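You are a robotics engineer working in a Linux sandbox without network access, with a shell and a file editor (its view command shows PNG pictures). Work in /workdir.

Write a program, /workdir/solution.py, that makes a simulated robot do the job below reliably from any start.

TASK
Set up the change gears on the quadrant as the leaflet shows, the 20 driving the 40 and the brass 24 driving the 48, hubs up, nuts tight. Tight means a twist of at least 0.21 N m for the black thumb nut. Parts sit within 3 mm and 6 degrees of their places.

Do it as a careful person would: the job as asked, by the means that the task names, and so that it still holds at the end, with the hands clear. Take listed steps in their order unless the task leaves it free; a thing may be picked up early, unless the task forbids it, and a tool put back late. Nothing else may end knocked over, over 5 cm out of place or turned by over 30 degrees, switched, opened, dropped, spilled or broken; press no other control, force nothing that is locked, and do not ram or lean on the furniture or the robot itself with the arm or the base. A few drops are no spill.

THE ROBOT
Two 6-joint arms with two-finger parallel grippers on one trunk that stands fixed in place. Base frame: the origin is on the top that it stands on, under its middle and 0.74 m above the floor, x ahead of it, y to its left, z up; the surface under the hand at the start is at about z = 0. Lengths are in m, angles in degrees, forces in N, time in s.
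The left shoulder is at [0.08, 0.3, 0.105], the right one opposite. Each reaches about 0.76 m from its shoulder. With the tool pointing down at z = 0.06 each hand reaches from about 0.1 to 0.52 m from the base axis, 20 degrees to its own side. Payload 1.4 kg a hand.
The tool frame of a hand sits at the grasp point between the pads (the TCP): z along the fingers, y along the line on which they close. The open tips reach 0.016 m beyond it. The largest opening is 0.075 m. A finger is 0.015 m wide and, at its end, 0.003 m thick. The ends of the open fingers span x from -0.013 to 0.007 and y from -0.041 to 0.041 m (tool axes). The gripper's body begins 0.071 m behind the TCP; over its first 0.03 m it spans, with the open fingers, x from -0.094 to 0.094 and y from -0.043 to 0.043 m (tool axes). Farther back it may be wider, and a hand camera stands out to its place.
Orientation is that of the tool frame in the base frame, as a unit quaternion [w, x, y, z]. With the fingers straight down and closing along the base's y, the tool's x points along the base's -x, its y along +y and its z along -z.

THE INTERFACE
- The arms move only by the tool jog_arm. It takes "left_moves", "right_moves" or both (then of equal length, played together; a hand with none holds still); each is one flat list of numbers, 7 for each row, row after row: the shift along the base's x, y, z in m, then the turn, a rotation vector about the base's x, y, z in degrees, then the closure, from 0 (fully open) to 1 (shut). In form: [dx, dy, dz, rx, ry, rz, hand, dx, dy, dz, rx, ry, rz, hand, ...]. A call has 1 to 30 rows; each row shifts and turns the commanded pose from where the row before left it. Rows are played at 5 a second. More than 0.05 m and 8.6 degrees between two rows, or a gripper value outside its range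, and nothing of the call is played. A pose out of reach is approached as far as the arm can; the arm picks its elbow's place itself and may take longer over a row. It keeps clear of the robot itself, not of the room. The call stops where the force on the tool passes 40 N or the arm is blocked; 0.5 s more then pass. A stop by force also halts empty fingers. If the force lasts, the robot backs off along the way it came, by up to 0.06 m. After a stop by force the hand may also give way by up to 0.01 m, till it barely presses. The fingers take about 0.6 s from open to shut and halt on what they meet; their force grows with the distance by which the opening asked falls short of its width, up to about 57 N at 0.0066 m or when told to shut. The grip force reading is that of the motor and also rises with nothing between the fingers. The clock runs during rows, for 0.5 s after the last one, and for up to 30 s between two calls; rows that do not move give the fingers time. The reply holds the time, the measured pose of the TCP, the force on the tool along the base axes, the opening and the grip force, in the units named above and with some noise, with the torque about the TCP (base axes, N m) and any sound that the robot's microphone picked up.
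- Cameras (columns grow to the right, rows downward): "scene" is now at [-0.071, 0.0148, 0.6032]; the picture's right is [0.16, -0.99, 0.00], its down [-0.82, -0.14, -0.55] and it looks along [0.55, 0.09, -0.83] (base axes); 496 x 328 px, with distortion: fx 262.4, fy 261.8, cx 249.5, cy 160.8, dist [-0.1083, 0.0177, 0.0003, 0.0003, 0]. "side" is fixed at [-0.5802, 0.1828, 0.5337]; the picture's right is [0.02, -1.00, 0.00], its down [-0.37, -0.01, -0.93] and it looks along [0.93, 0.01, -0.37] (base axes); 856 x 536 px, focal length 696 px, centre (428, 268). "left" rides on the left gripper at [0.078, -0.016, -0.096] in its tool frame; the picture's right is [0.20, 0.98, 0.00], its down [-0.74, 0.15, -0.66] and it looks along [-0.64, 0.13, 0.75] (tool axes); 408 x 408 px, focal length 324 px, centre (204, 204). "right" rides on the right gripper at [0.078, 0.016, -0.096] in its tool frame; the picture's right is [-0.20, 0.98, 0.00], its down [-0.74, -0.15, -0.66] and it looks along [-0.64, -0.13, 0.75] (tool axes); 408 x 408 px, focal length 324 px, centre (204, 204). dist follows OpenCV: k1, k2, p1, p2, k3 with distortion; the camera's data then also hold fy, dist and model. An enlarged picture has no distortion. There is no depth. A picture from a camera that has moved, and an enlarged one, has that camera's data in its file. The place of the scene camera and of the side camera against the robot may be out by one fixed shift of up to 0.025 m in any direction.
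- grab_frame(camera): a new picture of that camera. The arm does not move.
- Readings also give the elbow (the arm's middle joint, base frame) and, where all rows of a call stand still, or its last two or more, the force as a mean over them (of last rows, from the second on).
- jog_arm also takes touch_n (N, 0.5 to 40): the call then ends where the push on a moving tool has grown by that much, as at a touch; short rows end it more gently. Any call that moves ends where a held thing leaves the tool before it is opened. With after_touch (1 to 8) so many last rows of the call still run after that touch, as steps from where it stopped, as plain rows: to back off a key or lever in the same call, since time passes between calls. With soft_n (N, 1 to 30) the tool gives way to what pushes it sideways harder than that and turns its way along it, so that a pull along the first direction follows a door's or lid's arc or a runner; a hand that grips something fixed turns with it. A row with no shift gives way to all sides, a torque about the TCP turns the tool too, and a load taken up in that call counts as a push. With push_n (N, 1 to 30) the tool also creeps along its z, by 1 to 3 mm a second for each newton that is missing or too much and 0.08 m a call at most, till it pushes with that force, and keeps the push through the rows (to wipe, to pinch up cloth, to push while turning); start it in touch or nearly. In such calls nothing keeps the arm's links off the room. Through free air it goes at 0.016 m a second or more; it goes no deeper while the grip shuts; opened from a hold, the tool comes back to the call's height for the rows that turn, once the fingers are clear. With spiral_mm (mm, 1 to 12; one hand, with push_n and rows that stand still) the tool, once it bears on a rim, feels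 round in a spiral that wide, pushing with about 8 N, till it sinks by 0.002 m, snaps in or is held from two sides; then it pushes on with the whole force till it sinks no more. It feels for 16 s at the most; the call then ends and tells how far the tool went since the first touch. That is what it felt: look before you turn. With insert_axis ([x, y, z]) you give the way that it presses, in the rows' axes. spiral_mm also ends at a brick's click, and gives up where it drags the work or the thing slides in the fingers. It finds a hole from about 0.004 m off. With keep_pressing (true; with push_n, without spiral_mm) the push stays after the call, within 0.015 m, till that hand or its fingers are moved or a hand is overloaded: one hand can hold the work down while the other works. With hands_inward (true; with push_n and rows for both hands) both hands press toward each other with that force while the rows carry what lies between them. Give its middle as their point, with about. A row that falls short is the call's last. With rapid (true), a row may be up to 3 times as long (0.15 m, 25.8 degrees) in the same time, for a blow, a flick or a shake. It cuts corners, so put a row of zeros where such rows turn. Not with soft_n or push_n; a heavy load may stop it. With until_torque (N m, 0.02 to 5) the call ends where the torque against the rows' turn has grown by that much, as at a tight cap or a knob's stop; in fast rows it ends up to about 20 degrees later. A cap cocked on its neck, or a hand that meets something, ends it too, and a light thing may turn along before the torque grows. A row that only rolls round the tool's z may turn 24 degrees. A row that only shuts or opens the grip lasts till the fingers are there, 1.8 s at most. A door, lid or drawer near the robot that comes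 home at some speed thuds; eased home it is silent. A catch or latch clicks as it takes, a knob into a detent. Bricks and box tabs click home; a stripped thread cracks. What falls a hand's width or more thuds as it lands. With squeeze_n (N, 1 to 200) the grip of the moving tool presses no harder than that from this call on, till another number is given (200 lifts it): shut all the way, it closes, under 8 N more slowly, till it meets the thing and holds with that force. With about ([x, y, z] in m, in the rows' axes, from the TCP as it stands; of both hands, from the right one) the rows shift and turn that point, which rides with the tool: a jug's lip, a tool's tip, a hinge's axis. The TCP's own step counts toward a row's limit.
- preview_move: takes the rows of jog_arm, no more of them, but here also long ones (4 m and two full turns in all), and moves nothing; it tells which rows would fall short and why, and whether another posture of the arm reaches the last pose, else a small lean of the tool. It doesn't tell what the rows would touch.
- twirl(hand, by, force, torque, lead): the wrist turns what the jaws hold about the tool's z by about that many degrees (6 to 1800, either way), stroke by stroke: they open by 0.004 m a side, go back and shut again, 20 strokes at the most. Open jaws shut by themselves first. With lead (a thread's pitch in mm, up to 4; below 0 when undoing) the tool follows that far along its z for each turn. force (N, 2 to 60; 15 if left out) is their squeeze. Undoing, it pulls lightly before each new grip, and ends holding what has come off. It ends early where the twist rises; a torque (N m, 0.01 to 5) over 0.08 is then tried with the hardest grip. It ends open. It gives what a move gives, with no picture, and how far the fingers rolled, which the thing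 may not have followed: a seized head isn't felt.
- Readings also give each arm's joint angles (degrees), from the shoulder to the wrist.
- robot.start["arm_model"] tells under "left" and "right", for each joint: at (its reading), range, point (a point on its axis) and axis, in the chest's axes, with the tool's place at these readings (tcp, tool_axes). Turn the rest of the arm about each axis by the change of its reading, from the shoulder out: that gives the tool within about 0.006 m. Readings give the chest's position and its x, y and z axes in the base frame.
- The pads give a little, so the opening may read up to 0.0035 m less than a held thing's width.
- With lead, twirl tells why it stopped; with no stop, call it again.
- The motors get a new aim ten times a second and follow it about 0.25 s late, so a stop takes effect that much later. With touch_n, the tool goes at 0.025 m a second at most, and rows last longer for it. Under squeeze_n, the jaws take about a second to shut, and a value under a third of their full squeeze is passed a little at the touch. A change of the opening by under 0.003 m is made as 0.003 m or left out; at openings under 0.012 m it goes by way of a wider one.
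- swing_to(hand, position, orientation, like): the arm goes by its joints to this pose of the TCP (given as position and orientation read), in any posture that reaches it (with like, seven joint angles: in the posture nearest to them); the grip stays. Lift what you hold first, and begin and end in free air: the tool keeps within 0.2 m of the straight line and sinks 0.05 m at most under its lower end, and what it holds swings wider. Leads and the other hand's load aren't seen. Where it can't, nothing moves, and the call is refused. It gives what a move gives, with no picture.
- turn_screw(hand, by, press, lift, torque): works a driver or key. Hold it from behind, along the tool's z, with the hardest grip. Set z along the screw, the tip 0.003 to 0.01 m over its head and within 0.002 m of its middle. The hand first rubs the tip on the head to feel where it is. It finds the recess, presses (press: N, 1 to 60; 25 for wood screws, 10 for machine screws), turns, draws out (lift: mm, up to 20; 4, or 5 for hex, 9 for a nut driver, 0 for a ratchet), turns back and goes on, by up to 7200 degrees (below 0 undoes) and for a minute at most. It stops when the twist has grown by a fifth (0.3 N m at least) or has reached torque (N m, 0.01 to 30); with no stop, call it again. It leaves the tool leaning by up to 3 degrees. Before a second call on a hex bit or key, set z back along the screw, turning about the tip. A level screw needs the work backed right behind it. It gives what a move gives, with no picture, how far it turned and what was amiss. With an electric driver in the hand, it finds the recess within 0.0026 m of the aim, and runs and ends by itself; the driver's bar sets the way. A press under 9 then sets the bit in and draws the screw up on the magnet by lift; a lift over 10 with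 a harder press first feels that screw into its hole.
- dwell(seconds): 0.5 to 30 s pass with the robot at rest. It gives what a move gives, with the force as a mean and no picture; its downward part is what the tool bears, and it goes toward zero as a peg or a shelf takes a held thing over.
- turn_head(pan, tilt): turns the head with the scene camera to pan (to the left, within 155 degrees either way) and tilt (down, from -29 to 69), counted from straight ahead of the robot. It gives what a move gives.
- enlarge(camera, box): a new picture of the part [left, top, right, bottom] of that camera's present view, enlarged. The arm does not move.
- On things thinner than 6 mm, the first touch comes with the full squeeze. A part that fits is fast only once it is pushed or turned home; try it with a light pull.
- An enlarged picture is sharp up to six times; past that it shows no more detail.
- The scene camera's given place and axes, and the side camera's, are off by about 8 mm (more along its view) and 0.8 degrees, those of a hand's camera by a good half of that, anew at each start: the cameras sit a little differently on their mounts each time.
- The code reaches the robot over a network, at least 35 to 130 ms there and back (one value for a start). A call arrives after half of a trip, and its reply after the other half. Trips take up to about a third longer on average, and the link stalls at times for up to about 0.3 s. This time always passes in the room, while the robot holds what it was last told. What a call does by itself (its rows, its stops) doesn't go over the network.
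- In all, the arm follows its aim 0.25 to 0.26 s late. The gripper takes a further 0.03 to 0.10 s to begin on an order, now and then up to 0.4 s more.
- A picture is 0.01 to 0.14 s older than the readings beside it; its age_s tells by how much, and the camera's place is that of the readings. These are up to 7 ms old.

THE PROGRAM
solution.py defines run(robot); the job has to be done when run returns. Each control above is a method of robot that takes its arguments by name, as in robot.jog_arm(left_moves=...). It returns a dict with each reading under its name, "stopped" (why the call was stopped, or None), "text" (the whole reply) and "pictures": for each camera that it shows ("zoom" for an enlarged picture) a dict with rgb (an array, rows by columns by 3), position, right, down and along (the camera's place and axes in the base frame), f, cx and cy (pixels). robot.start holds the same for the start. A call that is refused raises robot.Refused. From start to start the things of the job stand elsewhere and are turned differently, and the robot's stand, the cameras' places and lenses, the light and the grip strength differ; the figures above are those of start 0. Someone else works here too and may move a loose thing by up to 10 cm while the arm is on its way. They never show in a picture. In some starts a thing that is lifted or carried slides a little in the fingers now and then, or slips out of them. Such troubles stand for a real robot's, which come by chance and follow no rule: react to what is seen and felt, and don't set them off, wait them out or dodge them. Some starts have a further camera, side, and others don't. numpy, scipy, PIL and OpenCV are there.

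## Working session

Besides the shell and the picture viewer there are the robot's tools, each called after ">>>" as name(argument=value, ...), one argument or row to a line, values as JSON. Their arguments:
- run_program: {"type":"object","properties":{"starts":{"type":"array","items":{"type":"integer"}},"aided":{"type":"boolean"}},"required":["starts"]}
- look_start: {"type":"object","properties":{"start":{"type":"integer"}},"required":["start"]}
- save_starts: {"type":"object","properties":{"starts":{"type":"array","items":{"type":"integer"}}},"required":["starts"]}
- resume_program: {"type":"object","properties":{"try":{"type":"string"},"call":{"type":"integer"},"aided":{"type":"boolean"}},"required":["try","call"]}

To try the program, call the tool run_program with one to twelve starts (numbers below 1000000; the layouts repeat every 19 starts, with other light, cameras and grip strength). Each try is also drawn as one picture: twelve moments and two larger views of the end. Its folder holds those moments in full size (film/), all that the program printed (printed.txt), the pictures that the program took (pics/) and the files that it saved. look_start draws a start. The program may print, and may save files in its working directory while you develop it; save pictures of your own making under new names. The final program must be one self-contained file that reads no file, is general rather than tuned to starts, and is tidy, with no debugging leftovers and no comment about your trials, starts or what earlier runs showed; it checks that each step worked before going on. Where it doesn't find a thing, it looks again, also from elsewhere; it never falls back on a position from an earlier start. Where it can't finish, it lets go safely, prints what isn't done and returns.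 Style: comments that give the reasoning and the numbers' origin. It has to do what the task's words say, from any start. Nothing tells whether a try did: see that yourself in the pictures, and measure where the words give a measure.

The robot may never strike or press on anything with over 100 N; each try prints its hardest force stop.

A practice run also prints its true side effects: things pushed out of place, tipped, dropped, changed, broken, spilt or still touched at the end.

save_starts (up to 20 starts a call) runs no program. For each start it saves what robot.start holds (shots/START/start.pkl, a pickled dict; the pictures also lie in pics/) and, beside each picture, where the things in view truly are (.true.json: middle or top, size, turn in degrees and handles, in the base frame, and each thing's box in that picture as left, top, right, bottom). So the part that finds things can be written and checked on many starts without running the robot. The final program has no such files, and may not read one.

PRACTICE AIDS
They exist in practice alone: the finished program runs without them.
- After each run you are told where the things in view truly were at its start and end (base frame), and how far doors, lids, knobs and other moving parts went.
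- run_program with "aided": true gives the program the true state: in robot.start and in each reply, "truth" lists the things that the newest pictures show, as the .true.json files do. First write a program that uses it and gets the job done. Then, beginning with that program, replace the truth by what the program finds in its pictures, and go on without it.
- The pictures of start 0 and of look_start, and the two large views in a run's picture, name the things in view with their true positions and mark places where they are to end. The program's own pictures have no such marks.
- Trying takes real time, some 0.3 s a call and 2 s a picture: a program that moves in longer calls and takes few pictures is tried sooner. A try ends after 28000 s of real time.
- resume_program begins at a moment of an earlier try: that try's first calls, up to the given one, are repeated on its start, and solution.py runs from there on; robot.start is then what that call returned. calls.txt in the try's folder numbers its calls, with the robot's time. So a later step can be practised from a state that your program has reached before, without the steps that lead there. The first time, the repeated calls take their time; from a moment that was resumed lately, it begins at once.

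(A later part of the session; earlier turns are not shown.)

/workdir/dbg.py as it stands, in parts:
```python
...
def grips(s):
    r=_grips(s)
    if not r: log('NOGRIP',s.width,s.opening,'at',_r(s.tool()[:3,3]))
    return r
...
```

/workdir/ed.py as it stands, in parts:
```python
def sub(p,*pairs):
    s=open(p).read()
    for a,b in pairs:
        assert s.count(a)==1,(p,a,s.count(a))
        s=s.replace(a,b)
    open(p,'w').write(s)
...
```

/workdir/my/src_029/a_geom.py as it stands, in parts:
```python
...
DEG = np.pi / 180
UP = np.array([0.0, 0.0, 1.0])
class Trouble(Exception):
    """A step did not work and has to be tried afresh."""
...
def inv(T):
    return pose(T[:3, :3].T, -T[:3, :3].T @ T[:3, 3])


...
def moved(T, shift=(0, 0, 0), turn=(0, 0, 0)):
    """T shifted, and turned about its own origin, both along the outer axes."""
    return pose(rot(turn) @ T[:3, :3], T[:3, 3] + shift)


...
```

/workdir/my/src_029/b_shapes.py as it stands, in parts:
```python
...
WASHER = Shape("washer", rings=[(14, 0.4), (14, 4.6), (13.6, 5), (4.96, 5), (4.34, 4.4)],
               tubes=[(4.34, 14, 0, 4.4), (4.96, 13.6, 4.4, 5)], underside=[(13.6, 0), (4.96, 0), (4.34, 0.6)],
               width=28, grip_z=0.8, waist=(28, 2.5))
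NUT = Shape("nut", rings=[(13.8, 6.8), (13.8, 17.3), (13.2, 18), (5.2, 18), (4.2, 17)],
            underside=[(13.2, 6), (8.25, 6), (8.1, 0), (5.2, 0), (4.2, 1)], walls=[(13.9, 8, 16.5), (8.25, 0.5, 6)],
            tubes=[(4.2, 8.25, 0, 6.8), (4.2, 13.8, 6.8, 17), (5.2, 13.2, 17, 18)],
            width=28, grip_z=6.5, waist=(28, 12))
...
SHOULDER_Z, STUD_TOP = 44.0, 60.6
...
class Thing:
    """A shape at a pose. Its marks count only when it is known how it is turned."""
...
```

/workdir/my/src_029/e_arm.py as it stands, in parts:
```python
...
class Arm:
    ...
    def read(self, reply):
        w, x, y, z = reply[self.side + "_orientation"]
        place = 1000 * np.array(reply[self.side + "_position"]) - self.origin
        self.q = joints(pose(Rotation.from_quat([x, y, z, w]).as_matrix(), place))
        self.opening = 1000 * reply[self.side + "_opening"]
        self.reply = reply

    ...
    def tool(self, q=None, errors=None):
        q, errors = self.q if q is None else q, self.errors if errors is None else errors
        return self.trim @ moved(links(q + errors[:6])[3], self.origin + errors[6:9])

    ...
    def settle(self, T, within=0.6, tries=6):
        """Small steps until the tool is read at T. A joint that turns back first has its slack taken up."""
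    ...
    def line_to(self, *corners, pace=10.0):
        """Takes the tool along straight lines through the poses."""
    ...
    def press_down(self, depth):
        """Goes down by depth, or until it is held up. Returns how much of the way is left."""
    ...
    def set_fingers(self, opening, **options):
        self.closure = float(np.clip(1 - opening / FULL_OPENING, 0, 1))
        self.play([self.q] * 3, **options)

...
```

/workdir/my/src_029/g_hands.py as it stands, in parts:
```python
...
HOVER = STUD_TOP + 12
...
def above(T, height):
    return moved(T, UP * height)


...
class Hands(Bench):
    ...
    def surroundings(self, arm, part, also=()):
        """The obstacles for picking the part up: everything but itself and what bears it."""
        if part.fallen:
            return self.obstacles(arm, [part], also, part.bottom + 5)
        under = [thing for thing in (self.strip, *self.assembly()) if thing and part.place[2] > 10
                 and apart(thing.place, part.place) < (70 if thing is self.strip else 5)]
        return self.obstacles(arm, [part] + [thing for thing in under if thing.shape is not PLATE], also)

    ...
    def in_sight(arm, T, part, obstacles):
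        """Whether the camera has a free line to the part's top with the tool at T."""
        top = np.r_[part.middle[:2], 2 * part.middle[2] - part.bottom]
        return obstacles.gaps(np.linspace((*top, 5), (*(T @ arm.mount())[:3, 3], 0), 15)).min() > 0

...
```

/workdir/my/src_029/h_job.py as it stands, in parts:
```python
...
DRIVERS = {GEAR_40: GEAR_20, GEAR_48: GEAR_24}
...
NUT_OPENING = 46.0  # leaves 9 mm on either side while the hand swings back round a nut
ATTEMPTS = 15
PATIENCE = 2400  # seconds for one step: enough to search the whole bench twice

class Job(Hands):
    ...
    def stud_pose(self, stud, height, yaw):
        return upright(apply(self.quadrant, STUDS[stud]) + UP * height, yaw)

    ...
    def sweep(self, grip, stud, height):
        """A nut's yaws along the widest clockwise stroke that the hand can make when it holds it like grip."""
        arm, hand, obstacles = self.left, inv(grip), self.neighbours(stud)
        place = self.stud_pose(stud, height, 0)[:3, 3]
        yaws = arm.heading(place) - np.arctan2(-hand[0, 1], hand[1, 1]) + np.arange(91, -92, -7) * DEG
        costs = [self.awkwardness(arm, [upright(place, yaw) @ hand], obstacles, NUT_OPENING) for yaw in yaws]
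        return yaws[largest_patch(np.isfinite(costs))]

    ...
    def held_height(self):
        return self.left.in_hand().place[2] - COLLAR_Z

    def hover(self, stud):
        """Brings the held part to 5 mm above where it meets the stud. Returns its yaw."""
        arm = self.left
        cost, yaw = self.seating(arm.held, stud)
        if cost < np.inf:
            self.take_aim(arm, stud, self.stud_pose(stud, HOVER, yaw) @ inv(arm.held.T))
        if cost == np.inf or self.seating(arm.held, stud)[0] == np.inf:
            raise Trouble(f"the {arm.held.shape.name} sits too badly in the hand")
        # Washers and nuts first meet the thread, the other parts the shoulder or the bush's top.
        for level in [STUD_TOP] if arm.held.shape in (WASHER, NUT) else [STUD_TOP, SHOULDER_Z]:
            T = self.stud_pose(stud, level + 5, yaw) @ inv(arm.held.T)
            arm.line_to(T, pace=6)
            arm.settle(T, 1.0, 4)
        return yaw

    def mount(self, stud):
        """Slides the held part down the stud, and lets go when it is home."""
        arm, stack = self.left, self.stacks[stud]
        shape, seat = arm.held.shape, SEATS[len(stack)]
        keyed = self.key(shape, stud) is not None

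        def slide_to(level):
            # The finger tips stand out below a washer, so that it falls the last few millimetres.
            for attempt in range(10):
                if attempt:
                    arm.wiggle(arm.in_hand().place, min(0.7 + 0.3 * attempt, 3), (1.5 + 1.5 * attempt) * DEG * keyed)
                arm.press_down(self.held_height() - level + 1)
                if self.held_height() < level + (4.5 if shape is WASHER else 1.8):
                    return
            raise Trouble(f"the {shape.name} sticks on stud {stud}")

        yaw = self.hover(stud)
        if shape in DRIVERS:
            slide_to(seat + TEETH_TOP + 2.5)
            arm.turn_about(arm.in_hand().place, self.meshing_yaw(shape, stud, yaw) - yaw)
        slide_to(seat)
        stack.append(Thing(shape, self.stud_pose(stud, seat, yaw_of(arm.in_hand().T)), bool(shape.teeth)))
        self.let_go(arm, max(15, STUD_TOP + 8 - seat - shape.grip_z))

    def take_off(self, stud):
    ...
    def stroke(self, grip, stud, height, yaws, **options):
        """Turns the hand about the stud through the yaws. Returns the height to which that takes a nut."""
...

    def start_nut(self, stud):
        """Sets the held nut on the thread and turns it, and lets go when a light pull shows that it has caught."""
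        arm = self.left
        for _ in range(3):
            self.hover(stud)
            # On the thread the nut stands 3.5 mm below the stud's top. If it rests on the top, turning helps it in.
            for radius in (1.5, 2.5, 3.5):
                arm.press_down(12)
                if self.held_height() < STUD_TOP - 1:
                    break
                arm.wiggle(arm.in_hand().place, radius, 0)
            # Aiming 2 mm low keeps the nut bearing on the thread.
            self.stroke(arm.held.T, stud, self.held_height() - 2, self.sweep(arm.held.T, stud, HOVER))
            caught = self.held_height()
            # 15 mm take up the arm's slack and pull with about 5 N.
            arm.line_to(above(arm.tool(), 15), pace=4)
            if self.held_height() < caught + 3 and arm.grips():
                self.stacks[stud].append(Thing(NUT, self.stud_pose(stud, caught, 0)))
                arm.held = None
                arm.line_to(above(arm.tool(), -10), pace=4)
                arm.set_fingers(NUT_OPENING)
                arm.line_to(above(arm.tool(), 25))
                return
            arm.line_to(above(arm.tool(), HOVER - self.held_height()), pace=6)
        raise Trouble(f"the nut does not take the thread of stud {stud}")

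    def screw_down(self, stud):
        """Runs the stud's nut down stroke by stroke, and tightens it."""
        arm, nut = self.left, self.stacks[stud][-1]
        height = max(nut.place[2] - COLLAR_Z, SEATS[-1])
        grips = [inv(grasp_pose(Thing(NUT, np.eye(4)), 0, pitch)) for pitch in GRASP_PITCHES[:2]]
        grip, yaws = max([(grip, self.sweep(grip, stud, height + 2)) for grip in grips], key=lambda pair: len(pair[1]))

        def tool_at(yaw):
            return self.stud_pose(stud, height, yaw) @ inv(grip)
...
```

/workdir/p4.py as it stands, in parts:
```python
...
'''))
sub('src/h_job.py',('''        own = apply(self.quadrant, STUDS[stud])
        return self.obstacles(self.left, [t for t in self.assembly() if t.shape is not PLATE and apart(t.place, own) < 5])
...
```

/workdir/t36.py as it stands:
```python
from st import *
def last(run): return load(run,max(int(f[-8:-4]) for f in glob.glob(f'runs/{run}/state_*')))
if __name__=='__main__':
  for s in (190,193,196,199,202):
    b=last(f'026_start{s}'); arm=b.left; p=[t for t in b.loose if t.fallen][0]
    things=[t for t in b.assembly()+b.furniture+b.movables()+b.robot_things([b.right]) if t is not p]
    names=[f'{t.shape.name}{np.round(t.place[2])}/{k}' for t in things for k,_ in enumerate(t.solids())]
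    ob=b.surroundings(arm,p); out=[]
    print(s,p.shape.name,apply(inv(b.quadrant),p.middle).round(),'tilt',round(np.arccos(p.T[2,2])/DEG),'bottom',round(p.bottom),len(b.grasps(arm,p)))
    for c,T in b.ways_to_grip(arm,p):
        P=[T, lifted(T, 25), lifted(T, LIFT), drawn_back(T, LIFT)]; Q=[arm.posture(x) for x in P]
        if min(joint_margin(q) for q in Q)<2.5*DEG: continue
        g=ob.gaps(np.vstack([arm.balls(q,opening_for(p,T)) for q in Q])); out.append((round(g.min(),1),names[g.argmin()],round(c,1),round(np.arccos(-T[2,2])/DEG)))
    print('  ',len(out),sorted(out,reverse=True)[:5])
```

```bash
cd /workdir; cat src/g_hands.py
```

```text
# ---------------------------------------------------------------------------
# Picking parts up and putting them down
# ---------------------------------------------------------------------------

LIFT = 62.0  # takes a part and the fingers above all loose parts
HOVER = STUD_TOP + 12
# The far parts can only be reached with a hand that leans away, those by the arm's foot with one that leans back.
GRASP_PITCHES = np.radians([8, 16, 25, 35, 44, 50, -16, -25, -35])


def grasp_pose(part, yaw, pitch):
    """The more the hand leans, the nearer the part's axis comes to the lowest corner of the tips."""
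    R, middle = hand_axes(yaw, pitch), -2.5 if part.shape is NUT else -1
    x = np.interp(pitch / DEG, [-45, -8, 8, 45], [TIP_BACK, middle, middle, TIP_X])
    height = part.shape.grip_z + ((TIP_X if pitch > 0 else TIP_BACK) - x) * np.sin(pitch)
    return spun(part.T, 0) @ pose(R, UP * height - R @ (x, 0, TIP_Z))


def side_grasp_pose(part, yaw, pitch):
    """For a toppled part: its waist 5 mm behind the tips, if that keeps them above what it lies on."""
    R = hand_axes(yaw, pitch)
    waist = part.middle if askew(part, pose(R)) else apply(part.T, UP * part.shape.waist[1])
    T = pose(R, waist - R @ (0, 0, TIP_Z - 5))
    return above(T, max(0, part.bottom + 2 - apply(T, FINGER_BACK + FINGER_FRONT)[:, 2].min()))


def askew(part, T):
    """Whether the pads would not lie flat on the part. Such a grasp is only good for getting it out of a corner."""
    return bool(abs(T[:3, 1] @ part.T[:3, 2]) > 0.1)


def opening_for(part, T):
    """Leaves 7 mm on either side of the part."""
    return 14 + (np.ptp(np.vstack(part.hulls()) @ T[:3, 1]) if askew(part, T) else part.width)


def lean(grip):
    """The pitch of a hand that holds a part like grip, when the part is upright."""
    return np.arctan2(-grip[0, 2], -grip[2, 2])


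def above(T, height):
    return moved(T, UP * height)


def hook_pose(part, yaw, pitch):
    """The shut tips 4 mm deep in the part's bore, with the hand rolled so that its camera is off the table."""
    R = hand_axes(yaw, pitch) @ rot(100 * DEG * UP)
    return pose(R, part.place + UP * (part.shape.height - 4) - R @ (0, 0, TIP_Z - 2))


def drawn_back(T, height):
    """Above T, and back along the fingers so far that the camera has the whole part in view."""
    return moved(T, height * (UP - 0.6 * T[:3, 2] * (1, 1, 0) / -T[2, 2]))


def lifted(T, height):
    """Straight above T; but an arm that is stretched out can only rise by drawing back."""
    return drawn_back(T, height) if T[2, 2] > -np.cos(40 * DEG) else above(T, height)


class Hands(Bench):

    def __init__(self, robot):
        super().__init__(robot)
        self.bad_grasps = []  # (arm, tool pose, cost) for grasps that did not work

    def reluctance(self, arm, T):
        """The cost of a grasp for being like those that did not work."""
        misses = [(offset(T, bad), cost) for other, bad, cost in self.bad_grasps if other is arm]
        return sum(cost for miss, cost in misses
                   if np.linalg.norm(miss[:3]) < 25 and np.linalg.norm(miss[3:]) < 18 * DEG)

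    def awkwardness(self, arm, poses, obstacles, opening, held=None):
        """0 for poses with ample room in the joints and round the hand, infinite for impossible ones."""
        postures = [arm.posture(T) for T in poses]
        margin = min(joint_margin(q) for q in postures) / DEG
        if margin < 2.5:
            return np.inf
        balls = np.vstack([arm.balls(q, opening, held) for q in postures])
        bulky = balls[balls[:, 3] > 10]  # all but the fingers, which are meant to come near the table
        gap = min(obstacles.gaps(balls).min(), (bulky[:, 2] - bulky[:, 3]).min())
        if gap < 2 or (balls[:, 2] - balls[:, 3]).min() < -1:
            return np.inf
        return 0.4 * max(0, 7 - margin) + 0.5 * max(0, 12 - gap) + (postures[0][5] / (70 * DEG)) ** 2

    def surroundings(self, arm, part, also=()):
        """The obstacles for picking the part up: everything but itself and what bears it."""
        if part.fallen:
            return self.obstacles(arm, [part], also, part.bottom + 5)
        under = [thing for thing in (self.strip, *self.assembly()) if thing and part.place[2] > 10
                 and apart(thing.place, part.place) < (70 if thing is self.strip else 5)]
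        return self.obstacles(arm, [part] + [thing for thing in under if thing.shape is not PLATE], also)

    @staticmethod
    def in_sight(arm, T, part, obstacles):
        """Whether the camera has a free line to the part's top with the tool at T."""
        top = np.r_[part.middle[:2], 2 * part.middle[2] - part.bottom]
        return obstacles.gaps(np.linspace((*top, 5), (*(T @ arm.mount())[:3, 3], 0), 15)).min() > 0

    @staticmethod
    def ways_to_grip(arm, part):
        """Tool poses with the fingers round the part, each with the cost of its lean."""
        if part.toppled:
            axis = part.T[:3, 2]
            for pitch, turn in itertools.product(GRASP_PITCHES, np.arange(0, 360, 10) * DEG):
                T = side_grasp_pose(part, np.arctan2(axis[1], axis[0]) + turn, pitch)
                # The nearer the hand is to the part's top, the less it has to lean to stand it up.
                cost = (abs(lean(inv(T) @ part.T)) - np.arccos(np.clip(axis[2], -1, 1)) + 50 * DEG) / (4 * DEG)
                if askew(part, T):  # it holds best with the pads nearly along its axis, or on its ends
                    cost = 18 + abs(pitch) / (12 * DEG) + 8 * abs(np.sin(2 * turn))
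                if opening_for(part, T) < FULL_OPENING:
                    yield cost, T
            return
        for pitch, turn in itertools.product(GRASP_PITCHES, np.arange(-120, 121, 10) * DEG):
            yaw = arm.heading(part.place) + turn
            T = grasp_pose(part, yaw, pitch)
            cost = abs(pitch) / (12 * DEG) + 2 * (pitch < 0) + 10 * abs(T[2, 1])
            if part.shape is BUSH:  # more than 37 degrees from the hand's plane, the key meets a pad
                cost += 0.15 * max(0, abs(wrap(yaw - yaw_of(part.T), np.pi)) / DEG - 25) * part.turned
            yield cost, T

    def grasps(self, arm, part, also=()):
        """Costs and tool poses for gripping the part, the cheapest first. also are further things in the way."""
        obstacles, found = self.surroundings(arm, part, also), []
        rim = apply(part.T, circle(part.shape.radius - 1, 0)[::3, :3])
        for cost, T in self.ways_to_grip(arm, part):
            cost += self.reluctance(arm, T) + self.awkwardness(
                arm, [T, lifted(T, 25), lifted(T, LIFT), drawn_back(T, LIFT)], obstacles, opening_for(part, T))
            if cost < np.inf:
                # The part should not scrape along anything as it rises, nor be hidden from the camera beforehand.
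                swept = np.vstack([rim + lifted(T, z)[:3, 3] - T[:3, 3] for z in (10, 20, 40)])
                cost += 10 * (obstacles.gaps(np.insert(swept, 3, 0, axis=1)).min() < 0)
                found.append((cost + 7 * (not self.in_sight(arm, drawn_back(T, LIFT), part, obstacles)), T))
        return sorted(found, key=lambda pair: pair[0])

    # -- finding parts ------------------------------------------------------

    def missing(self):
        known = self.loose + self.assembly() + [arm.held for arm in (self.left, self.right) if arm.held]
        return [shape for shape, count in STOCK.items()
                if shape is not GEAR_32 and sum(thing.shape is shape for thing in known) < count]

    def dropped(self):
        return [shape for shape in self.missing() if any(drop.shape is shape for drop in self.drops)]

    def survey(self, turn):
        """Takes stock from the head. Returns the places where a dropped part that is still missing may lie."""
        self.park(self.left)
        view = self.head_view(*turn)
        self.take_stock(view, afresh=turn == HEAD_TURNS[0])
        for thing in self.movables():
            view.cover(thing.hulls())
        places = []
        for shape in self.dropped():
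            for score, thing in fallen_sightings(view, shape, lambda place, give: self.on_table(place, -give)):
                if score > 0.35 and all(apart(thing.middle, place) > 60 for place in places):
                    places.append(thing.middle)
        return places[:3]

    def search_at(self, spots, turns=(0, -75, 75)):
        """Looks at the spots with the hand until no part is missing."""
        arm = self.left
        for spot, turn in itertools.product(spots, turns):
            if not self.missing():
                return
            arm.set_fingers(FULL_OPENING)
            posts = self.viewpoints(arm, spot, 250, [turn * DEG], (0, 8, 16, 25, 35, 45), 18)
            if any(self.reach(arm, post, 20) for post in itertools.islice(posts, 2)):
                self.take_stock(arm.look(), afresh=False)
                for shape in self.dropped():
                    part = Thing(shape, upright(spot))
                    if self.measure_fallen(arm, part, lambda place, give: apart(place, spot) < 130 + give):
                        self.loose.append(part)

    def search_bench(self, hints=()):
        """Looks for the parts that are not accounted for: at the hints, round the quadrant, and all over the table."""
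        self.search_at(hints)
        beside = ((30, -50), (0, 0), (-110, -60), (110, 0), (60, -130), (-20, 80))  # first what it hides from the head
        self.search_at(apply(self.quadrant, [(x, y, -20) for x, y in beside]))
        for turn in HEAD_TURNS[1:]:
            if self.missing():
                self.search_at(self.survey(turn))

    def examine(self, arm, part):
        """Measures the part from the hand. If it is gone, it is struck off the list."""
        eye = (arm.tool() @ arm.mount())[:3, 3]
        sight = (part.middle - eye) / np.linalg.norm(part.middle - eye)

        def aside(way):
            """The way without its share along the line of sight."""
            return np.cross(sight, np.cross(way, sight))

        def near(place, give):
            return np.linalg.norm(aside(place - part.middle)) < 35 + give and apart(place, part.middle) < 70 + give

        if not part.fallen and self.measure_upright(arm, part, aside) or self.measure_fallen(arm, part, near, [part.T]):
            return
        self.loose.remove(part)
        self.take_stock(arm.look(), afresh=False)
        raise Trouble(f"the {part.shape.name} is not where it was")

    def measure_upright(self, arm, part, aside):
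        """Returns whether the part was seen standing about where it should."""
        wide = arm.look()
        for thing in self.assembly():
            wide.cover(thing.hulls())
        found = sightings(wide, part.shape, lambda place, give: np.linalg.norm(aside(place - part.place)) < 18 + give,
                          part.place[2])
        if not found or found[0][0] < 0.3:
            return False
        near = Thing(part.shape, moved(part.T, aside(found[0][1].place - part.place)))
        view = arm.look(around(near, 7))
        others = [thing for thing in self.assembly() + self.loose if thing is not part]
        for doubt in (3.5, 9):
            fit = locate_part(view, near, (doubt, doubt, doubt, 0.005, 0.005, 0.02), others)
            if fit.share > 0.33:
                self.note_key(view, part, fit)
                if not part.surveyed:
                    part.T[:2, 3] = fit.T[:2, 3]
                arm.true_up(view, pose(p=fit.T[:3, 3]), pose(p=part.place))
                return True
        return False

    def measure_fallen(self, arm, part, wanted, guesses=()):
        """Returns whether the part was seen, lying any way round, at a place where wanted(place, give) holds."""
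        wide, shape, tried = arm.look(), part.shape, []
        others = [thing for thing in self.assembly() + self.movables() if thing is not part]
        found = sightings_on_gears(wide, shape, wanted, others) if shape in (WASHER, NUT) else []
        for thing in others + self.robot_things([]) + [thing for thing in self.furniture if thing.shape is LEAFLET]:
            if thing.shape.colour == shape.colour and thing.shape is not PLATE:
                wide.cover(thing.hulls())
        found += [pair for z in (0, COLLAR_Z) for pair in fallen_sightings(wide, shape, wanted, z)]
        for score, rough in sorted(found, key=lambda pair: -pair[0]):
            pixel = wide.pixels(rough.middle)
            if score < 0.3 or len(tried) == 4 or any(apart(pixel, other) < 25 for other in tried):
                continue
            tried.append(pixel)
            view = arm.look(around(rough, 14))
            fit = locate_tumbled(wide, view, rough, others, guesses)
            seen = fit and Thing(shape, fit.T)
            if seen and self.believable(seen) and all(np.linalg.norm(seen.middle - thing.middle) > 12
                                                      for thing in others if thing.shape is shape):
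                # The sagging arm sees things up to 10 mm high. A part that seems higher still is propped up.
                lift = self.obstacles(arm, [part]).top_at(seen.middle) - seen.bottom
                part.T = above(fit.T, lift if -11 < lift < 18 else -seen.bottom * (seen.bottom < 18))
                part.fallen = bool(part.bottom > 1 or part.T[2, 2] < np.cos(6 * DEG))
                part.turned = part.surveyed = False
                if not part.fallen:
                    part.T = upright(part.place * (1, 1, 0), yaw_of(part.T))
                    self.note_key(view, part, fit)
                arm.true_up(view, pose(p=fit.T[:3, 3]), pose(p=part.place))
                return True
        return False

    def lookouts(self, arm, part, turns):
        """For each turn that has one, a tool pose with a free view of the part."""
        obstacles = self.surroundings(arm, part)
        for turn in turns:
            posts = self.viewpoints(arm, part.middle + 5 * UP, 195, [turn], (0, 10, 20), 10)
            yield from itertools.islice((T for T in posts if self.in_sight(arm, T, part, obstacles)), 1)

    def approach(self, arm, part, T):
        """Takes the tool to T and measures the part: from there, or if it is hidden there, beforehand."""
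        if not self.in_sight(arm, T, part, self.surroundings(arm, part)):
            turn = wrap(np.arctan2(-T[0, 1], T[1, 1]) - arm.heading(part.place))
            turns = sorted(np.arange(-105, 106, 15) * DEG, key=lambda other: abs(other - turn))
            part.surveyed = False
            if any(self.reach(arm, post) for post in self.lookouts(arm, part, turns)):
                self.examine(arm, part)
                trim = arm.trim
                self.travel(arm, T)
                arm.trim = trim
                return
        self.travel(arm, T)
        self.examine(arm, part)

    @staticmethod
    def note_key(view, part, fit):
        if part.shape in (NUT, WASHER):
            return
        yaw = key_yaw(view, Thing(part.shape, fit.seeming), roughly=True)
        if yaw is not None or part.turned and part.shape.teeth:
            part.T, part.turned = upright(part.place, yaw_of(fit.T) if yaw is None else yaw), True

    # -- gripping -----------------------------------------------------------

    def take(self, arm, part, T, stock):
        """From above the part: grips it with the tool at T, and lifts it. stock is the list that it leaves."""
        shape, rough = part.shape, askew(part, T)
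        arm.set_fingers(opening_for(part, T))
        arm.line_to(lifted(T, 25), pace=15)
        arm.settle(lifted(T, 25), 1.5, 2)
        arm.line_to(T, pace=6)
        arm.settle(T, 1.0, 4)
        if not (arm.shut_on(part.width, shape.squeeze) or rough and arm.opening > 8):
            arm.set_fingers(opening_for(part, T))
            arm.line_to(lifted(T, LIFT))
            raise Trouble(f"the fingers did not get hold of the {shape.name}")
        grip = inv(arm.tool()) @ part.T
        if not rough:  # the flat pads centre the part and set its axis parallel to them
            grip = moved(grip, (0, -grip[1, 3], 0), np.cross(grip[:3, 2], grip[:3, 2] * (1, 0, 1)))
        arm.held = Thing(shape, grip, part.turned)
        arm.held.fallen = rough
        stock.remove(part)
        top = lifted(T, max(LIFT, COLLAR_Z + HOVER - part.bottom if part.bottom > 25 else 0))  # clear of the studs
        arm.line_to(lifted(T, 20), pace=6)
        arm.line_to(top)
        arm.settle(top, 4, 2)
        if not rough:
            self.check_grip(arm)

    def check_grip(self, arm):
        """Measures how the part sits between the fingers; it may have slid."""
        held, fits = arm.held, []
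        if arm.grips():
            view = arm.look(around(arm.in_hand(), 6))
            view.T = arm.mount()
            for doubt, tilt, share in ((1.2, 1.5, 0.38), (4, 6, 0.3)):
                fits.append(locate_part(view, held, (doubt, 0.4 * doubt, doubt, 0.4 * DEG, tilt * DEG, 0.7 * DEG)))
                if fits[-1].share > share:
                    held.T = fits[-1].T
                    return
        # In the hand's shadow few edges show. They will do if they bear out that nothing has changed.
        if not fits or fits[0].share < 0.24:
            raise Trouble(f"the {held.shape.name} is not seen in the hand")
        held.T = fits[0].T

    def let_go(self, arm, rise):
        """Opens the fingers a little and takes them straight up."""
        arm.held = None
        arm.set_fingers(arm.width + 12)
        arm.line_to(above(arm.tool(), rise))

    # -- bringing parts nearer ----------------------------------------------

    def drag(self, part):
        """Draws a part that is too far to be gripped 60 mm nearer, by its bore."""
        arm = self.left
        obstacles = self.obstacles(arm, [part])
        options = []
        for pitch, turn in itertools.product(np.radians([45, 50, 55, 60]), np.radians([0, -10, 10, -20, 20])):
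            yaw = arm.heading(part.place) + turn
            way = -60 * np.array([np.cos(yaw), np.sin(yaw), 0])
            T = hook_pose(part, yaw, pitch)
            room = obstacles.gaps(np.array([(*part.place + way * k / 3, part.shape.radius) for k in (1, 2, 3)])).min()
            cost = self.awkwardness(arm, [T, above(T, 12), drawn_back(T, LIFT), moved(T, way)], obstacles, 0)
            options.append((cost + pitch / (10 * DEG) + abs(turn) + max(0, 10 - room), yaw, pitch, way))
        cost, yaw, pitch, way = min(options, key=lambda option: option[0])
        if cost == np.inf or part.shape is BUSH:  # a bush would topple
            if part.fallen:  # a fresh search will tell whether it is really there
                self.loose.remove(part)
                self.doubted.append(part.middle)
            raise Trouble(f"neither hand can get at the {part.shape.name}")
        arm.set_fingers(0, squeeze_n=10)
        self.travel(arm, drawn_back(hook_pose(part, yaw, pitch), LIFT))
        self.examine(arm, part)
        T = hook_pose(part, yaw, pitch)
        arm.line_to(above(T, 12))
        arm.settle(above(T, 12), 1.5, 3)
        arm.press_down(16)
        # Aiming low keeps the soft arm bearing on the bore's rim with a few newtons.
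        arm.line_to(above(arm.tool(), -20), moved(arm.tool(), way - 20 * UP), pace=4)
        part.T, part.surveyed = moved(part.T, (arm.tool()[:3, 3] - T[:3, 3]) * (1, 1, 0)), False
        arm.line_to(drawn_back(arm.tool(), LIFT))

    def free_spots(self, arm, key, pitch):
        """Costs and poses for the held part, on free cloth where the left hand can grip it from any side."""
        shape, origin, found = arm.held.shape, arm.in_hand().place, []
        rest = Thing(shape, resting(shape, rot_log(hand_axes(0, pitch) @ arm.held.T[:3, :3])))
        obstacles = self.obstacles(arm)
        crowd = Obstacles(self.finished() + self.furniture + self.movables() + self.robot_things([]))
        for radius, heading in itertools.product(range(230, 411, 20), np.arange(-80, 60, 5) * DEG):
            spot = self.left.origin * (1, 1, 0) + radius * np.array([np.cos(heading), np.sin(heading), 0])
            room = crowd.gaps(np.array([[*spot, shape.radius + 20 * rest.toppled]])).min()
            # Nearer to the robot's front than 200 mm, its guard stops some hand poses.
            if room > 18 and spot[0] > 200 and self.on_table(spot, shape.radius + 40):
                found.append((0.1 * max(0, 50 - room) + apart(spot, origin) / 150 + ((radius - 320) / 80) ** 2, spot))
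        options = []
        for cost, spot in sorted(found, key=lambda pair: pair[0]):
            for turn in np.arange(-120, 121, 20) * DEG:
                P = upright(spot, arm.heading(spot) + turn) @ rest.T
                T = P @ inv(arm.held.T)
                extra = self.awkwardness(arm, [T, above(T, 25), above(T, LIFT)], obstacles, arm.width + 12)
                if rest.toppled:  # with its top towards the arm, it can be stood up next time
                    extra += 2 * abs(wrap(np.arctan2(-P[1, 2], -P[0, 2]) - self.left.heading(spot)))
                elif key is not None:
                    extra += 2 * abs(wrap(yaw_of(P) - key))
                if extra < np.inf:
                    options.append((cost + extra, P))
            if len(options) > 60:
                break
        return sorted(options, key=lambda pair: pair[0])

    def put_down(self, arm, key=None):
        """Puts the held part on a free spot, as upright as the hand can. Returns it."""
        held, upright_pitch = arm.held, lean(arm.held.T)
        # From up to 24 degrees, every part rights itself. Else it is laid on its side, or just put somewhere.
        tilts = np.copysign(np.radians([0, 12, 24, 90, 100, 110]), upright_pitch)
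        for pitch in [*(upright_pitch - tilts)] * (not held.fallen) + [16 * DEG]:
            spots = -48 * DEG < pitch < 56 * DEG and self.free_spots(arm, key, pitch)
            if spots:
                break
        else:
            raise Trouble(f"there is no free spot for the {held.shape.name}")
        spot = spots[0][1]
        self.travel(arm, above(spot @ inv(held.T), LIFT))
        try:
            if not held.fallen:
                self.check_grip(arm)
        except Trouble:  # a part that cannot be seen is still set down by touch
            held.fallen = True
            if not arm.grips():
                raise
        T = spot @ inv(held.T)
        arm.line_to(above(T, LIFT - 6))
        arm.settle(above(T, LIFT - 6), 3, 2)
        arm.line_to(above(T, 45))
        if arm.press_down(45 + 12) > 12 + 7 and not held.fallen:
            arm.line_to(above(T, LIFT))
            self.loose.append(Thing(UNKNOWN, upright(spot[:3, 3] * (1, 1, 0))))
            held.fallen = True
            raise Trouble("something is in the way on the table")
        part = arm.in_hand()
        part.T = above(part.T, -part.bottom) if part.toppled else upright(part.place * (1, 1, 0), yaw_of(part.T))
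        part.fallen = held.fallen or pitch != upright_pitch
        self.loose.append(part)
        self.let_go(arm, LIFT)
        return part
```

```bash
cd /workdir; cat t39.py; python3 t39.py 029 | head -80; cat t40.py
```

```text
import re,glob,sys
for run in sys.argv[1:]:
  for f in sorted(glob.glob(f'runs/{run}_*/log.txt')):
    L=[re.sub(r'np.float64\(([^)]*)\)',r'\1',l) for l in open(f)]; out=[]
    for i,l in enumerate(L):
        m=re.match(r'\[\d+\] start_nut ([ABC])$',l)
        if not m: continue
        s=m[1]+':'
        for k in L[i+1:]:
            if 'press_down' in k: s+=' p%.0f'%(eval(k.split('-> ')[1])[1][2]-35)
            if 'stroke ->' in k: v=eval(k.split('-> ')[1])[1]; s+=' s(%.0f,%.0f,%.1f)'%tuple(v)
            if 'start_nut' in k: s+=' !'*('TROUBLE' in k); break
        out.append(s)
    print(f[5:17],' | '.join(out))
029_start211 A: p62 p62 p58 s(1,-2,56.1) | B: p62 p62 p56 s(1,-1,54.4) | C: p62 p60 p58 s(0,-2,58.1)
029_start214 A: p58 s(0,-1,56.9) | B: p58 s(0,-1,56.2) | C: p57 s(1,-1,56.1)
029_start220 A: p61 p58 s(-0,-1,56.5) | B: p64 p63 p59 s(-1,-3,59.4) | C: p62 p59 s(-0,-3,59.3)
029_start228 A: p64 p60 p60 s(0,-3,59.9) | B: p58 s(1,0,57.0) | C: p58 s(0,-1,57.4)
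029_start232 A: p61 p60 p60 s(2,-8,59.6) | A: p58 s(-0,0,56.6) | B: p61 p57 s(1,-0,56.1) | C: p57 s(1,-1,56.2)
029_start234 A: p61 p60 p60 s(1,1,55.6) | B: p58 s(1,0,57.3) | C: p58 s(-1,-1,56.6)
029_start237 A: p58 s(0,1,56.7) | B: p62 p62 p58 s(1,1,56.3) | C: p58 s(0,0,57.3)
029_start240 A: p62 p62 p59 | A: p62 p61 p61 s(6,-8,60.7) | A: p63 p63 p59 s(2,-4,59.3) | B: p62 p59 s(0,-2,56.1) | C: p63 p62 p61 s(-1,-2,56.2)
029_start243 A: p57 s(1,1,56.2) | B: p58 s(1,2,57.5) | C: p59 s(2,0,57.8)
029_start245 A: p62 p61 p60 s(4,-5,60.5) | A: p62 p58 | A: p61 p61 p60 | A: p58 | A: p58 | A: p58 s(-1,3,58.0) | B: p60 s(-1,0,58.7) | C: p59 s(0,1,57.7)
029_start248 A: p58 s(1,1,57.8) | B: p62 p60 p59 s(1,-1,55.3) | C: p62 p60 p58 s(-3,-5,57.8) | C: p59 s(2,0,58.4)
029_start250 A: p56 s(0,-0,54.9) | B: p61 p61 p59 s(1,-1,54.7) | C: p58 s(1,-1,56.7)
from t36 import *
import re,sys
for run in sys.argv[1:]:
  for f in sorted(glob.glob(f'runs/{run}_*/log.txt')):
    b=last(f.split('/')[1]); L=[re.sub(r'np.float64\(([^)]*)\)',r'\1',l) for l in open(f)]
    for i,l in enumerate(L):
        m=re.match(r'\[\d+\] start_nut ([ABC])$',l)
        if not m: continue
        s=m[1]+':'; o=b.stud_pose(m[1],0,0)[:3,3]; P=[]
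        for k in L[i+1:]:
            if 'take_aim ->' in k: q=eval(k.split('-> ')[1]); s+=' q5,6 %d %d'%tuple(q[2][4:])
            if ' plate share' in k: s+=' sh'+k.split('share ')[1][:4]
            if ' nut share' in k: s+=' n'+k.split('share ')[1][:4]
            if 'press_down' in k: P.append(np.array(eval(k.split('-> ')[1])[1])-o); s+=' (%.1f,%.1f,%.1f)'%tuple(P[-1])
            if 'start_nut' in k or 'stroke' in k: break
        if len(P)>1 or run=='029': print(f[14:17],s)
```

```bash
cd /workdir; cat > e_030.py <<'EOF'
from ed import *
p='src/h_job.py'
sub(p,
('''ATTEMPTS = 15
''','''# Where a nut is aimed, in mm ahead of the stud and beside it. It finds the thread from about 1 mm off.
# A nut in the leaning hand stands about 1.5 mm farther ahead than it is measured, so the first aim is that short.
NUT_AIMS = [(-1.5, 0), (-3.3, 0), (0.3, 0), (-1.5, -1.8), (-1.5, 1.8)]
ATTEMPTS = 15
'''),
('''        """Brings the held part to 5 mm above where it meets the stud. Returns its yaw."""''',
 '''        """Brings the held part over the stud. Returns its yaw."""'''),
('''        # Washers and nuts first meet the thread, the other parts the shoulder or the bush's top.
        for level in [STUD_TOP] if arm.held.shape in (WASHER, NUT) else [STUD_TOP, SHOULDER_Z]:
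            T = self.stud_pose(stud, level + 5, yaw) @ inv(arm.held.T)
            arm.line_to(T, pace=6)
            arm.settle(T, 1.0, 4)
        return yaw
''','''        return yaw
'''),
('''        yaw = self.hover(stud)
        if shape in DRIVERS:
''','''        yaw = self.hover(stud)
        # The part is lined up 5 mm above the stud's top and, unless it is a washer, again above the shoulder.
        for level in [STUD_TOP] if shape is WASHER else [STUD_TOP, SHOULDER_Z]:
            T = self.stud_pose(stud, level + 5, yaw) @ inv(arm.held.T)
            arm.line_to(T, pace=6)
            arm.settle(T, 1.0, 4)
        if shape in DRIVERS:
'''))
s=open(p).read()
a=s.index('    def start_nut(self, stud):'); b=s.index('    def screw_down(self, stud):')
s=s[:a]+'''    def find_thread(self, stud, yaw):
        """Sets the held nut down at one aim after another. Returns whether it sank onto the thread."""
        # On the stud's top a nut reads 1 to 3 mm high, since the arm gives. On the thread it stands 3.5 mm lower.
        arm, top = self.left, STUD_TOP + 1.8
        for ahead, aside in NUT_AIMS:
            T = self.stud_pose(stud, STUD_TOP + 5, yaw) @ inv(arm.held.T)
            T = moved(T, ahead * np.cross(T[:3, 1], UP) + aside * T[:3, 1])
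            arm.line_to(T, pace=6)
            arm.settle(T, 0.8, 4)
            arm.press_down(12)
            top = max(top, self.held_height())
            if self.held_height() < top - 2.5:
                return True
            arm.line_to(above(arm.tool(), 13), pace=4)
        return False

    def start_nut(self, stud):
        """Sets the held nut on the thread and turns it, and lets go when a light pull shows that it has caught."""
        arm = self.left
        for _ in range(3):
            self.hover(stud)
            yaws = self.sweep(arm.held.T, stud, HOVER)
            if self.find_thread(stud, yaws[0]):
                # Aiming 2 mm low keeps the nut bearing on the thread.
                self.stroke(arm.held.T, stud, self.held_height() - 2, yaws)
                caught = self.held_height()
                # Half of these 24 mm takes up the push and the arm's slack; the rest pulls with about 5 N.
                arm.line_to(above(arm.tool(), 24), pace=4)
                if self.held_height() < caught + 5 and arm.grips():
                    self.stacks[stud].append(Thing(NUT, self.stud_pose(stud, caught, 0)))
                    arm.held = None
                    arm.line_to(above(arm.tool(), -18), pace=4)
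                    arm.set_fingers(NUT_OPENING)
                    arm.line_to(above(arm.tool(), 25))
                    return
            arm.line_to(above(arm.tool(), HOVER - self.held_height()), pace=6)
        raise Trouble(f"the nut does not take the thread of stud {stud}")

'''+s[b:]
open(p,'w').write(s)
sub('src/g_hands.py',
('''        if not self.in_sight(arm, T, part, self.surroundings(arm, part)):
            turn =''','''        flat_view = part.bottom > 25 and -T[2, 2] < np.cos(30 * DEG)  # too flat to tell a part from the gear under it
        if flat_view or not self.in_sight(arm, T, part, self.surroundings(arm, part)):
            turn ='''))
EOF
python3 e_030.py; cat dbg.py | head -120; grep -n "NUT = \|NUT=" -A6 src/b_shapes.py
```

```text
# ======== development wrapper ========
import time as _time, pickle as _pickle, traceback as _tb
_PV=[0,0]; _N=[0]; _R=[None]; _CALLS=[0]
def _r(v,n=1): return np.round(np.asarray(v,float),n).tolist()
def _o(A,B): return _r(offset(A,B)*[1,1,1,57.3,57.3,57.3])
_LOG=open('log.txt','w')
_print=print
def log(*a): _print('[%d]'%_CALLS[0],*a,file=_LOG,flush=True)
class _Robot:
    def __init__(s,r): s._r=r; s.start=r.start; s.Refused=r.Refused; s.truth={}
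    def __getattr__(s,n):
        f=getattr(s._r,n)
        def g(**k):
            _CALLS[0]+=1; t0=_time.time(); r=f(**k)
            if r.get('stopped'): log('STOPPED',n,r['stopped'])
            if 'truth' in r: s.truth=r['truth']
            t=r.get('text','')
            if n=='preview_move':
                _PV[0]+=1; _PV[1]+=_time.time()-t0
                if 'short' in t or 'meet' in t or _PV[0]%50==1: log('PREVIEW',_PV[0],round(_PV[1]),t[:300].replace('\n',' '))
            elif n=='jog_arm' and ('short' in t or 'meet' in t or 'reach' in t): log('SHORT',[l[:200] for l in t.split('\n') if 'short' in l or 'meet' in l or 'reach' in l])
            for l in t.split('\n'):
                if 'sound' in l.lower() or 'hear' in l.lower(): log('TEXT',l[:200])
            return r
        return g
def _draw(v,things,tag):
    im=(255*(v.rgb[:,:,::-1]/255.)**.6).astype(np.uint8); k=2 if im.shape[1]<600 else 1
    im[cv2.morphologyEx(v.covered,cv2.MORPH_GRADIENT,np.ones((2,2)))>0]=(255,0,255)
    im=cv2.resize(im,None,fx=k,fy=k,interpolation=cv2.INTER_CUBIC)
    if things:
        u,n=v.project(visible_edges(things,v.eye,v.others))
        for p in u[v.shows(u)]: cv2.circle(im,tuple((((p+.5)*k-.5)*16).astype(int)),12,(255,255,0),-1,cv2.LINE_AA,4)
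    _N[0]+=1; cv2.imwrite('v%03d_%s.jpg'%(_N[0],tag),im,[1,85]); return _N[0]
_VIEWS=[]
_locate=locate
def locate(view,things,T,sigma,turns=(0.0,)):
    t0=_time.time(); f=_locate(view,things,T,sigma,turns); name=things[0].shape.name.split()[0]
    n=_draw(view,[Thing(t.shape,f.seeming@inv(T)@t.T,t.turned) for t in things],name) if name!='fingers' else 0
    if KEEP and view.rgb.shape[1]<600: _VIEWS.append((n,_CALLS[0],view.rgb,view.f,view.centre,view.T.copy(),view.covered,[(t.shape.name,t.T,t.turned) for t in things],T,sigma,f.seeming))
    log('  v%d'%n,name,'share %.2f'%f.share,_o(T,f.T),'sd',_r(np.sqrt(np.diag(f.covariance))*[1,1,1,57,57,57]),'rng %.1f'%(np.linalg.norm(f.seeming[:3,3]-view.eye)-np.linalg.norm(f.T[:3,3]-view.eye)),'%.1fs'%(_time.time()-t0))
    return f
def _wrap(cls,name,after=None,before=None):
    f=getattr(cls,name)
    def g(s,*a,**k):
        if before: log(name,before(s,*a,**k))
        try: r=f(s,*a,**k)
        except Trouble as e: log(name,'TROUBLE',e); raise
        if after: log(name,'->',after(s,r,*a,**k))
        return r
    setattr(cls,name,g)
def _stock(s,r,view,afresh=True):
    _draw(view,s.loose,'stock'); return [(t.shape.name[:3]+'*'*t.fallen,*_r(t.place[:2],0)) for t in s.loose]
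_wrap(Bench,'take_stock',_stock)
_wrap(Bench,'calibrate',lambda s,r,arm:(arm.side,_r(arm.errors[:6]/DEG),_r(arm.errors[6:12]),_r(arm.errors[12:]/DEG,2),'resid',[_o(seen,inv(arm.tool(q)@arm.mount())@T) for q,T,seen,w in arm.sights if q is not None]))
KEEP=False

_wrap(Job,'plan',lambda s,r,part,stud,*a:None if r[0] is None else (part.shape.name,_r(part.place),round(yaw_of(part.T)/DEG),part.turned,r[0].side,'direct',r[2],'q',_r(r[0].posture(r[1])/DEG,0),'pitch',round(np.arccos(-r[1][2,2])/DEG),'lean',round(lean(inv(r[1])@part.T)/DEG)))
_wrap(Job,'take',lambda s,r,arm,part,T,st:('opening',round(arm.opening,1),'held',_r(arm.held.place),'tilt',round(np.arccos(-arm.held.T[2,2])/DEG,1)))
_wrap(Job,'inspect',lambda s,r,stud,*a:(stud,r and round(float(r),1),[round(yaw_of(t.T)/DEG,1) for t in s.stacks[stud]]))
_wrap(Job,'put_down',lambda s,r,*a:(_r(r.place),round(yaw_of(r.T)/DEG),'tilt',_tilt(r.T),r.fallen))
_wrap(Job,'mount',lambda s,r,stud:'done',lambda s,stud:(s.left.held.shape.name,stud))
_wrap(Job,'take_aim',lambda s,r,arm,stud,T:(_o(s.stud_pose(stud,44,0),arm.trim@s.stud_pose(stud,44,0)),'q',_r(arm.q/DEG,0)))
_wrap(Arm,'wiggle',lambda s,r,*a:(_r(s.in_hand().place),s.reply[s.side+'_ft_force']))
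_wrap(Arm,'press_down',lambda s,r,d:('depth %.1f left %.1f'%(d,r),_r(s.in_hand().place) if s.held else _r(s.tool()[:3,3]),s.reply[s.side+'_ft_force']))
_key_yaw=key_yaw
def key_yaw(view,thing,others=(),**k):
    y=_key_yaw(view,thing,others,**k); yaws=yaw_of(thing.T)+np.linspace(0,2*np.pi,thing.shape.teeth or 240,endpoint=False); sc=key_scores(view,thing,others,yaws); b=yaws[sc.argmax()]
    log('  key',None if y is None else round(wrap(y)/DEG,1),'best %.0f %.2f rival %.2f az %.0f'%(wrap(b)/DEG,sc.max(),sc[np.abs(wrap(yaws-b))>25*DEG].max(),wrap(b-np.arctan2(*(view.eye-thing.place)[1::-1]))/DEG)); return y

def _tilt(T): return round(np.arccos(np.clip(T[2,2],-1,1))/DEG)
def _true(s,shape):
    return [(_r(1000*np.array(t['centre']),0),t.get('tilt')) for t in getattr(s.robot,'truth',None) or [] if {'bush':'bush','spacer':'spacer','nut':'nut','washer':'washer'}.get(shape.name,'tooth') in t['name'] and (t.get('tilt',0)>3 or 0.026<t['centre'][2])]
_wrap(Job,'measure_fallen',lambda s,r,arm,part,*a:(r,part.shape.name,_r(part.middle,0),'tilt',_tilt(part.T),'bottom',_r(part.bottom,0),part.fallen,'true',_true(s,part.shape)))
_wrap(Job,'survey',lambda s,r,turn:(turn,_r(r,0)))
_wrap(Job,'examine',lambda s,r,arm,part:('trim',_r(apply(arm.trim,part.place)-part.place)))
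import io as _io, base64 as _b64, zlib as _zl
_SH={s.name:s for s in list(globals().values()) if isinstance(s,Shape)}
class _P(_pickle.Pickler):
    def persistent_id(s,o):
        if isinstance(o,Shape): return o.name
        if isinstance(o,_Robot): return 'robot'
        if isinstance(o,type) and o.__name__ in('Job','Arm','Thing'): return 'cls'+o.__name__
def checkpoint(b):
    f=_io.BytesIO()
    for a in (b.left,b.right): a.reply={k:v for k,v in a.reply.items() if k!='pictures'}
    st=dict(b.robot.start); st['pictures']={k:dict(v,rgb=np.zeros_like(v['rgb'])) for k,v in st['pictures'].items()}
    _P(f).dump((b,st,_CALLS[0])); open('state_%04d.b64'%_CALLS[0],'wb').write(_b64.b64encode(_zl.compress(f.getvalue())))
def restore(robot,text):
    class U(_pickle.Unpickler):
        def persistent_load(s,i): return robot if i=='robot' else globals()[i[3:]] if i.startswith('cls') else _SH[i]
    b,robot.start,_CALLS[0]=U(_io.BytesIO(_zl.decompress(_b64.b64decode(text)))).load()
    if not hasattr(b,'bad_grasps'):
        b.bad_grasps=[]; b.keys_seen={s for s in STUDS if b.stacks[s]}; b.left.calibrated=True; b.right.calibrated=False; b.left.expected_errors=np.zeros(15); b.right.errors=b.right.expected_errors=np.r_[np.zeros(6),b.left.errors[6:9],np.zeros(6)]
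    if not hasattr(b,'drops'):
        b.drops=[]; b.left.width=b.right.width=0
        for t in b.movables()+b.furniture+b.assembly(): t.fallen=False
    if not hasattr(b,'doubted'): b.doubted=[]
    return b
STATE=None
class _Limit(BaseException): pass
_grips=Arm.grips
def grips(s):
    r=_grips(s)
    if not r: log('NOGRIP',s.width,s.opening,'at',_r(s.tool()[:3,3]))
    return r
Arm.grips=grips
_wrap(Job,'drag',lambda s,r,part:(_r(part.place),_r(s.left.q/DEG,0)))

_wrap(Job,'start_nut',lambda s,r,stud:round(s.stacks[stud][-1].place[2]-COLLAR_Z,1),lambda s,stud:stud)
_wrap(Job,'stroke',lambda s,r,grip,stud,*a,**k:(round(r,1),_r((s.left.tool()@grip)[:3,3]-s.stud_pose(stud,0,0)[:3,3]),s.left.twist(),s.left.reply['left_finger_force']))
_wrap(Job,'tighten',lambda s,r,nut:(r,s.left.twist(),'friction',_r(np.median(s.idle_twists),2)))
_wrap(Job,'free_hand',lambda s,r,arm:arm.side,lambda s,arm:(arm.side,_r(arm.tool()[:3,3]),arm.held and arm.held.shape.name,arm.opening))
_wrap(Job,'relay',None,lambda s,arm,part,*a:(arm.side,part.shape.name))
_cg=Job.check_grip
def check_grip(s,arm):
    a=arm.held.T.copy(); _cg(s,arm); o=offset(a,arm.held.T)*[1,1,1,57.3,57.3,57.3]
    if np.abs(o).max()>2.5: log('SLID',arm.held.shape.name,_r(o))
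Job.check_grip=check_grip
97:NUT = Shape("nut", rings=[(13.8, 6.8), (13.8, 17.3), (13.2, 18), (5.2, 18), (4.2, 17)],
98-            underside=[(13.2, 6), (8.25, 6), (8.1, 0), (5.2, 0), (4.2, 1)], walls=[(13.9, 8, 16.5), (8.25, 0.5, 6)],
99-            tubes=[(4.2, 8.25, 0, 6.8), (4.2, 13.8, 6.8, 17), (5.2, 13.2, 17, 18)],
100-            width=28, grip_z=6.5, waist=(28, 12))
101-REVERSIBLE = (SPACER, WASHER)  # the same at both ends
102-PEG_SEAT = 20.0  # a washer on the peg strip lies this high
103-
```

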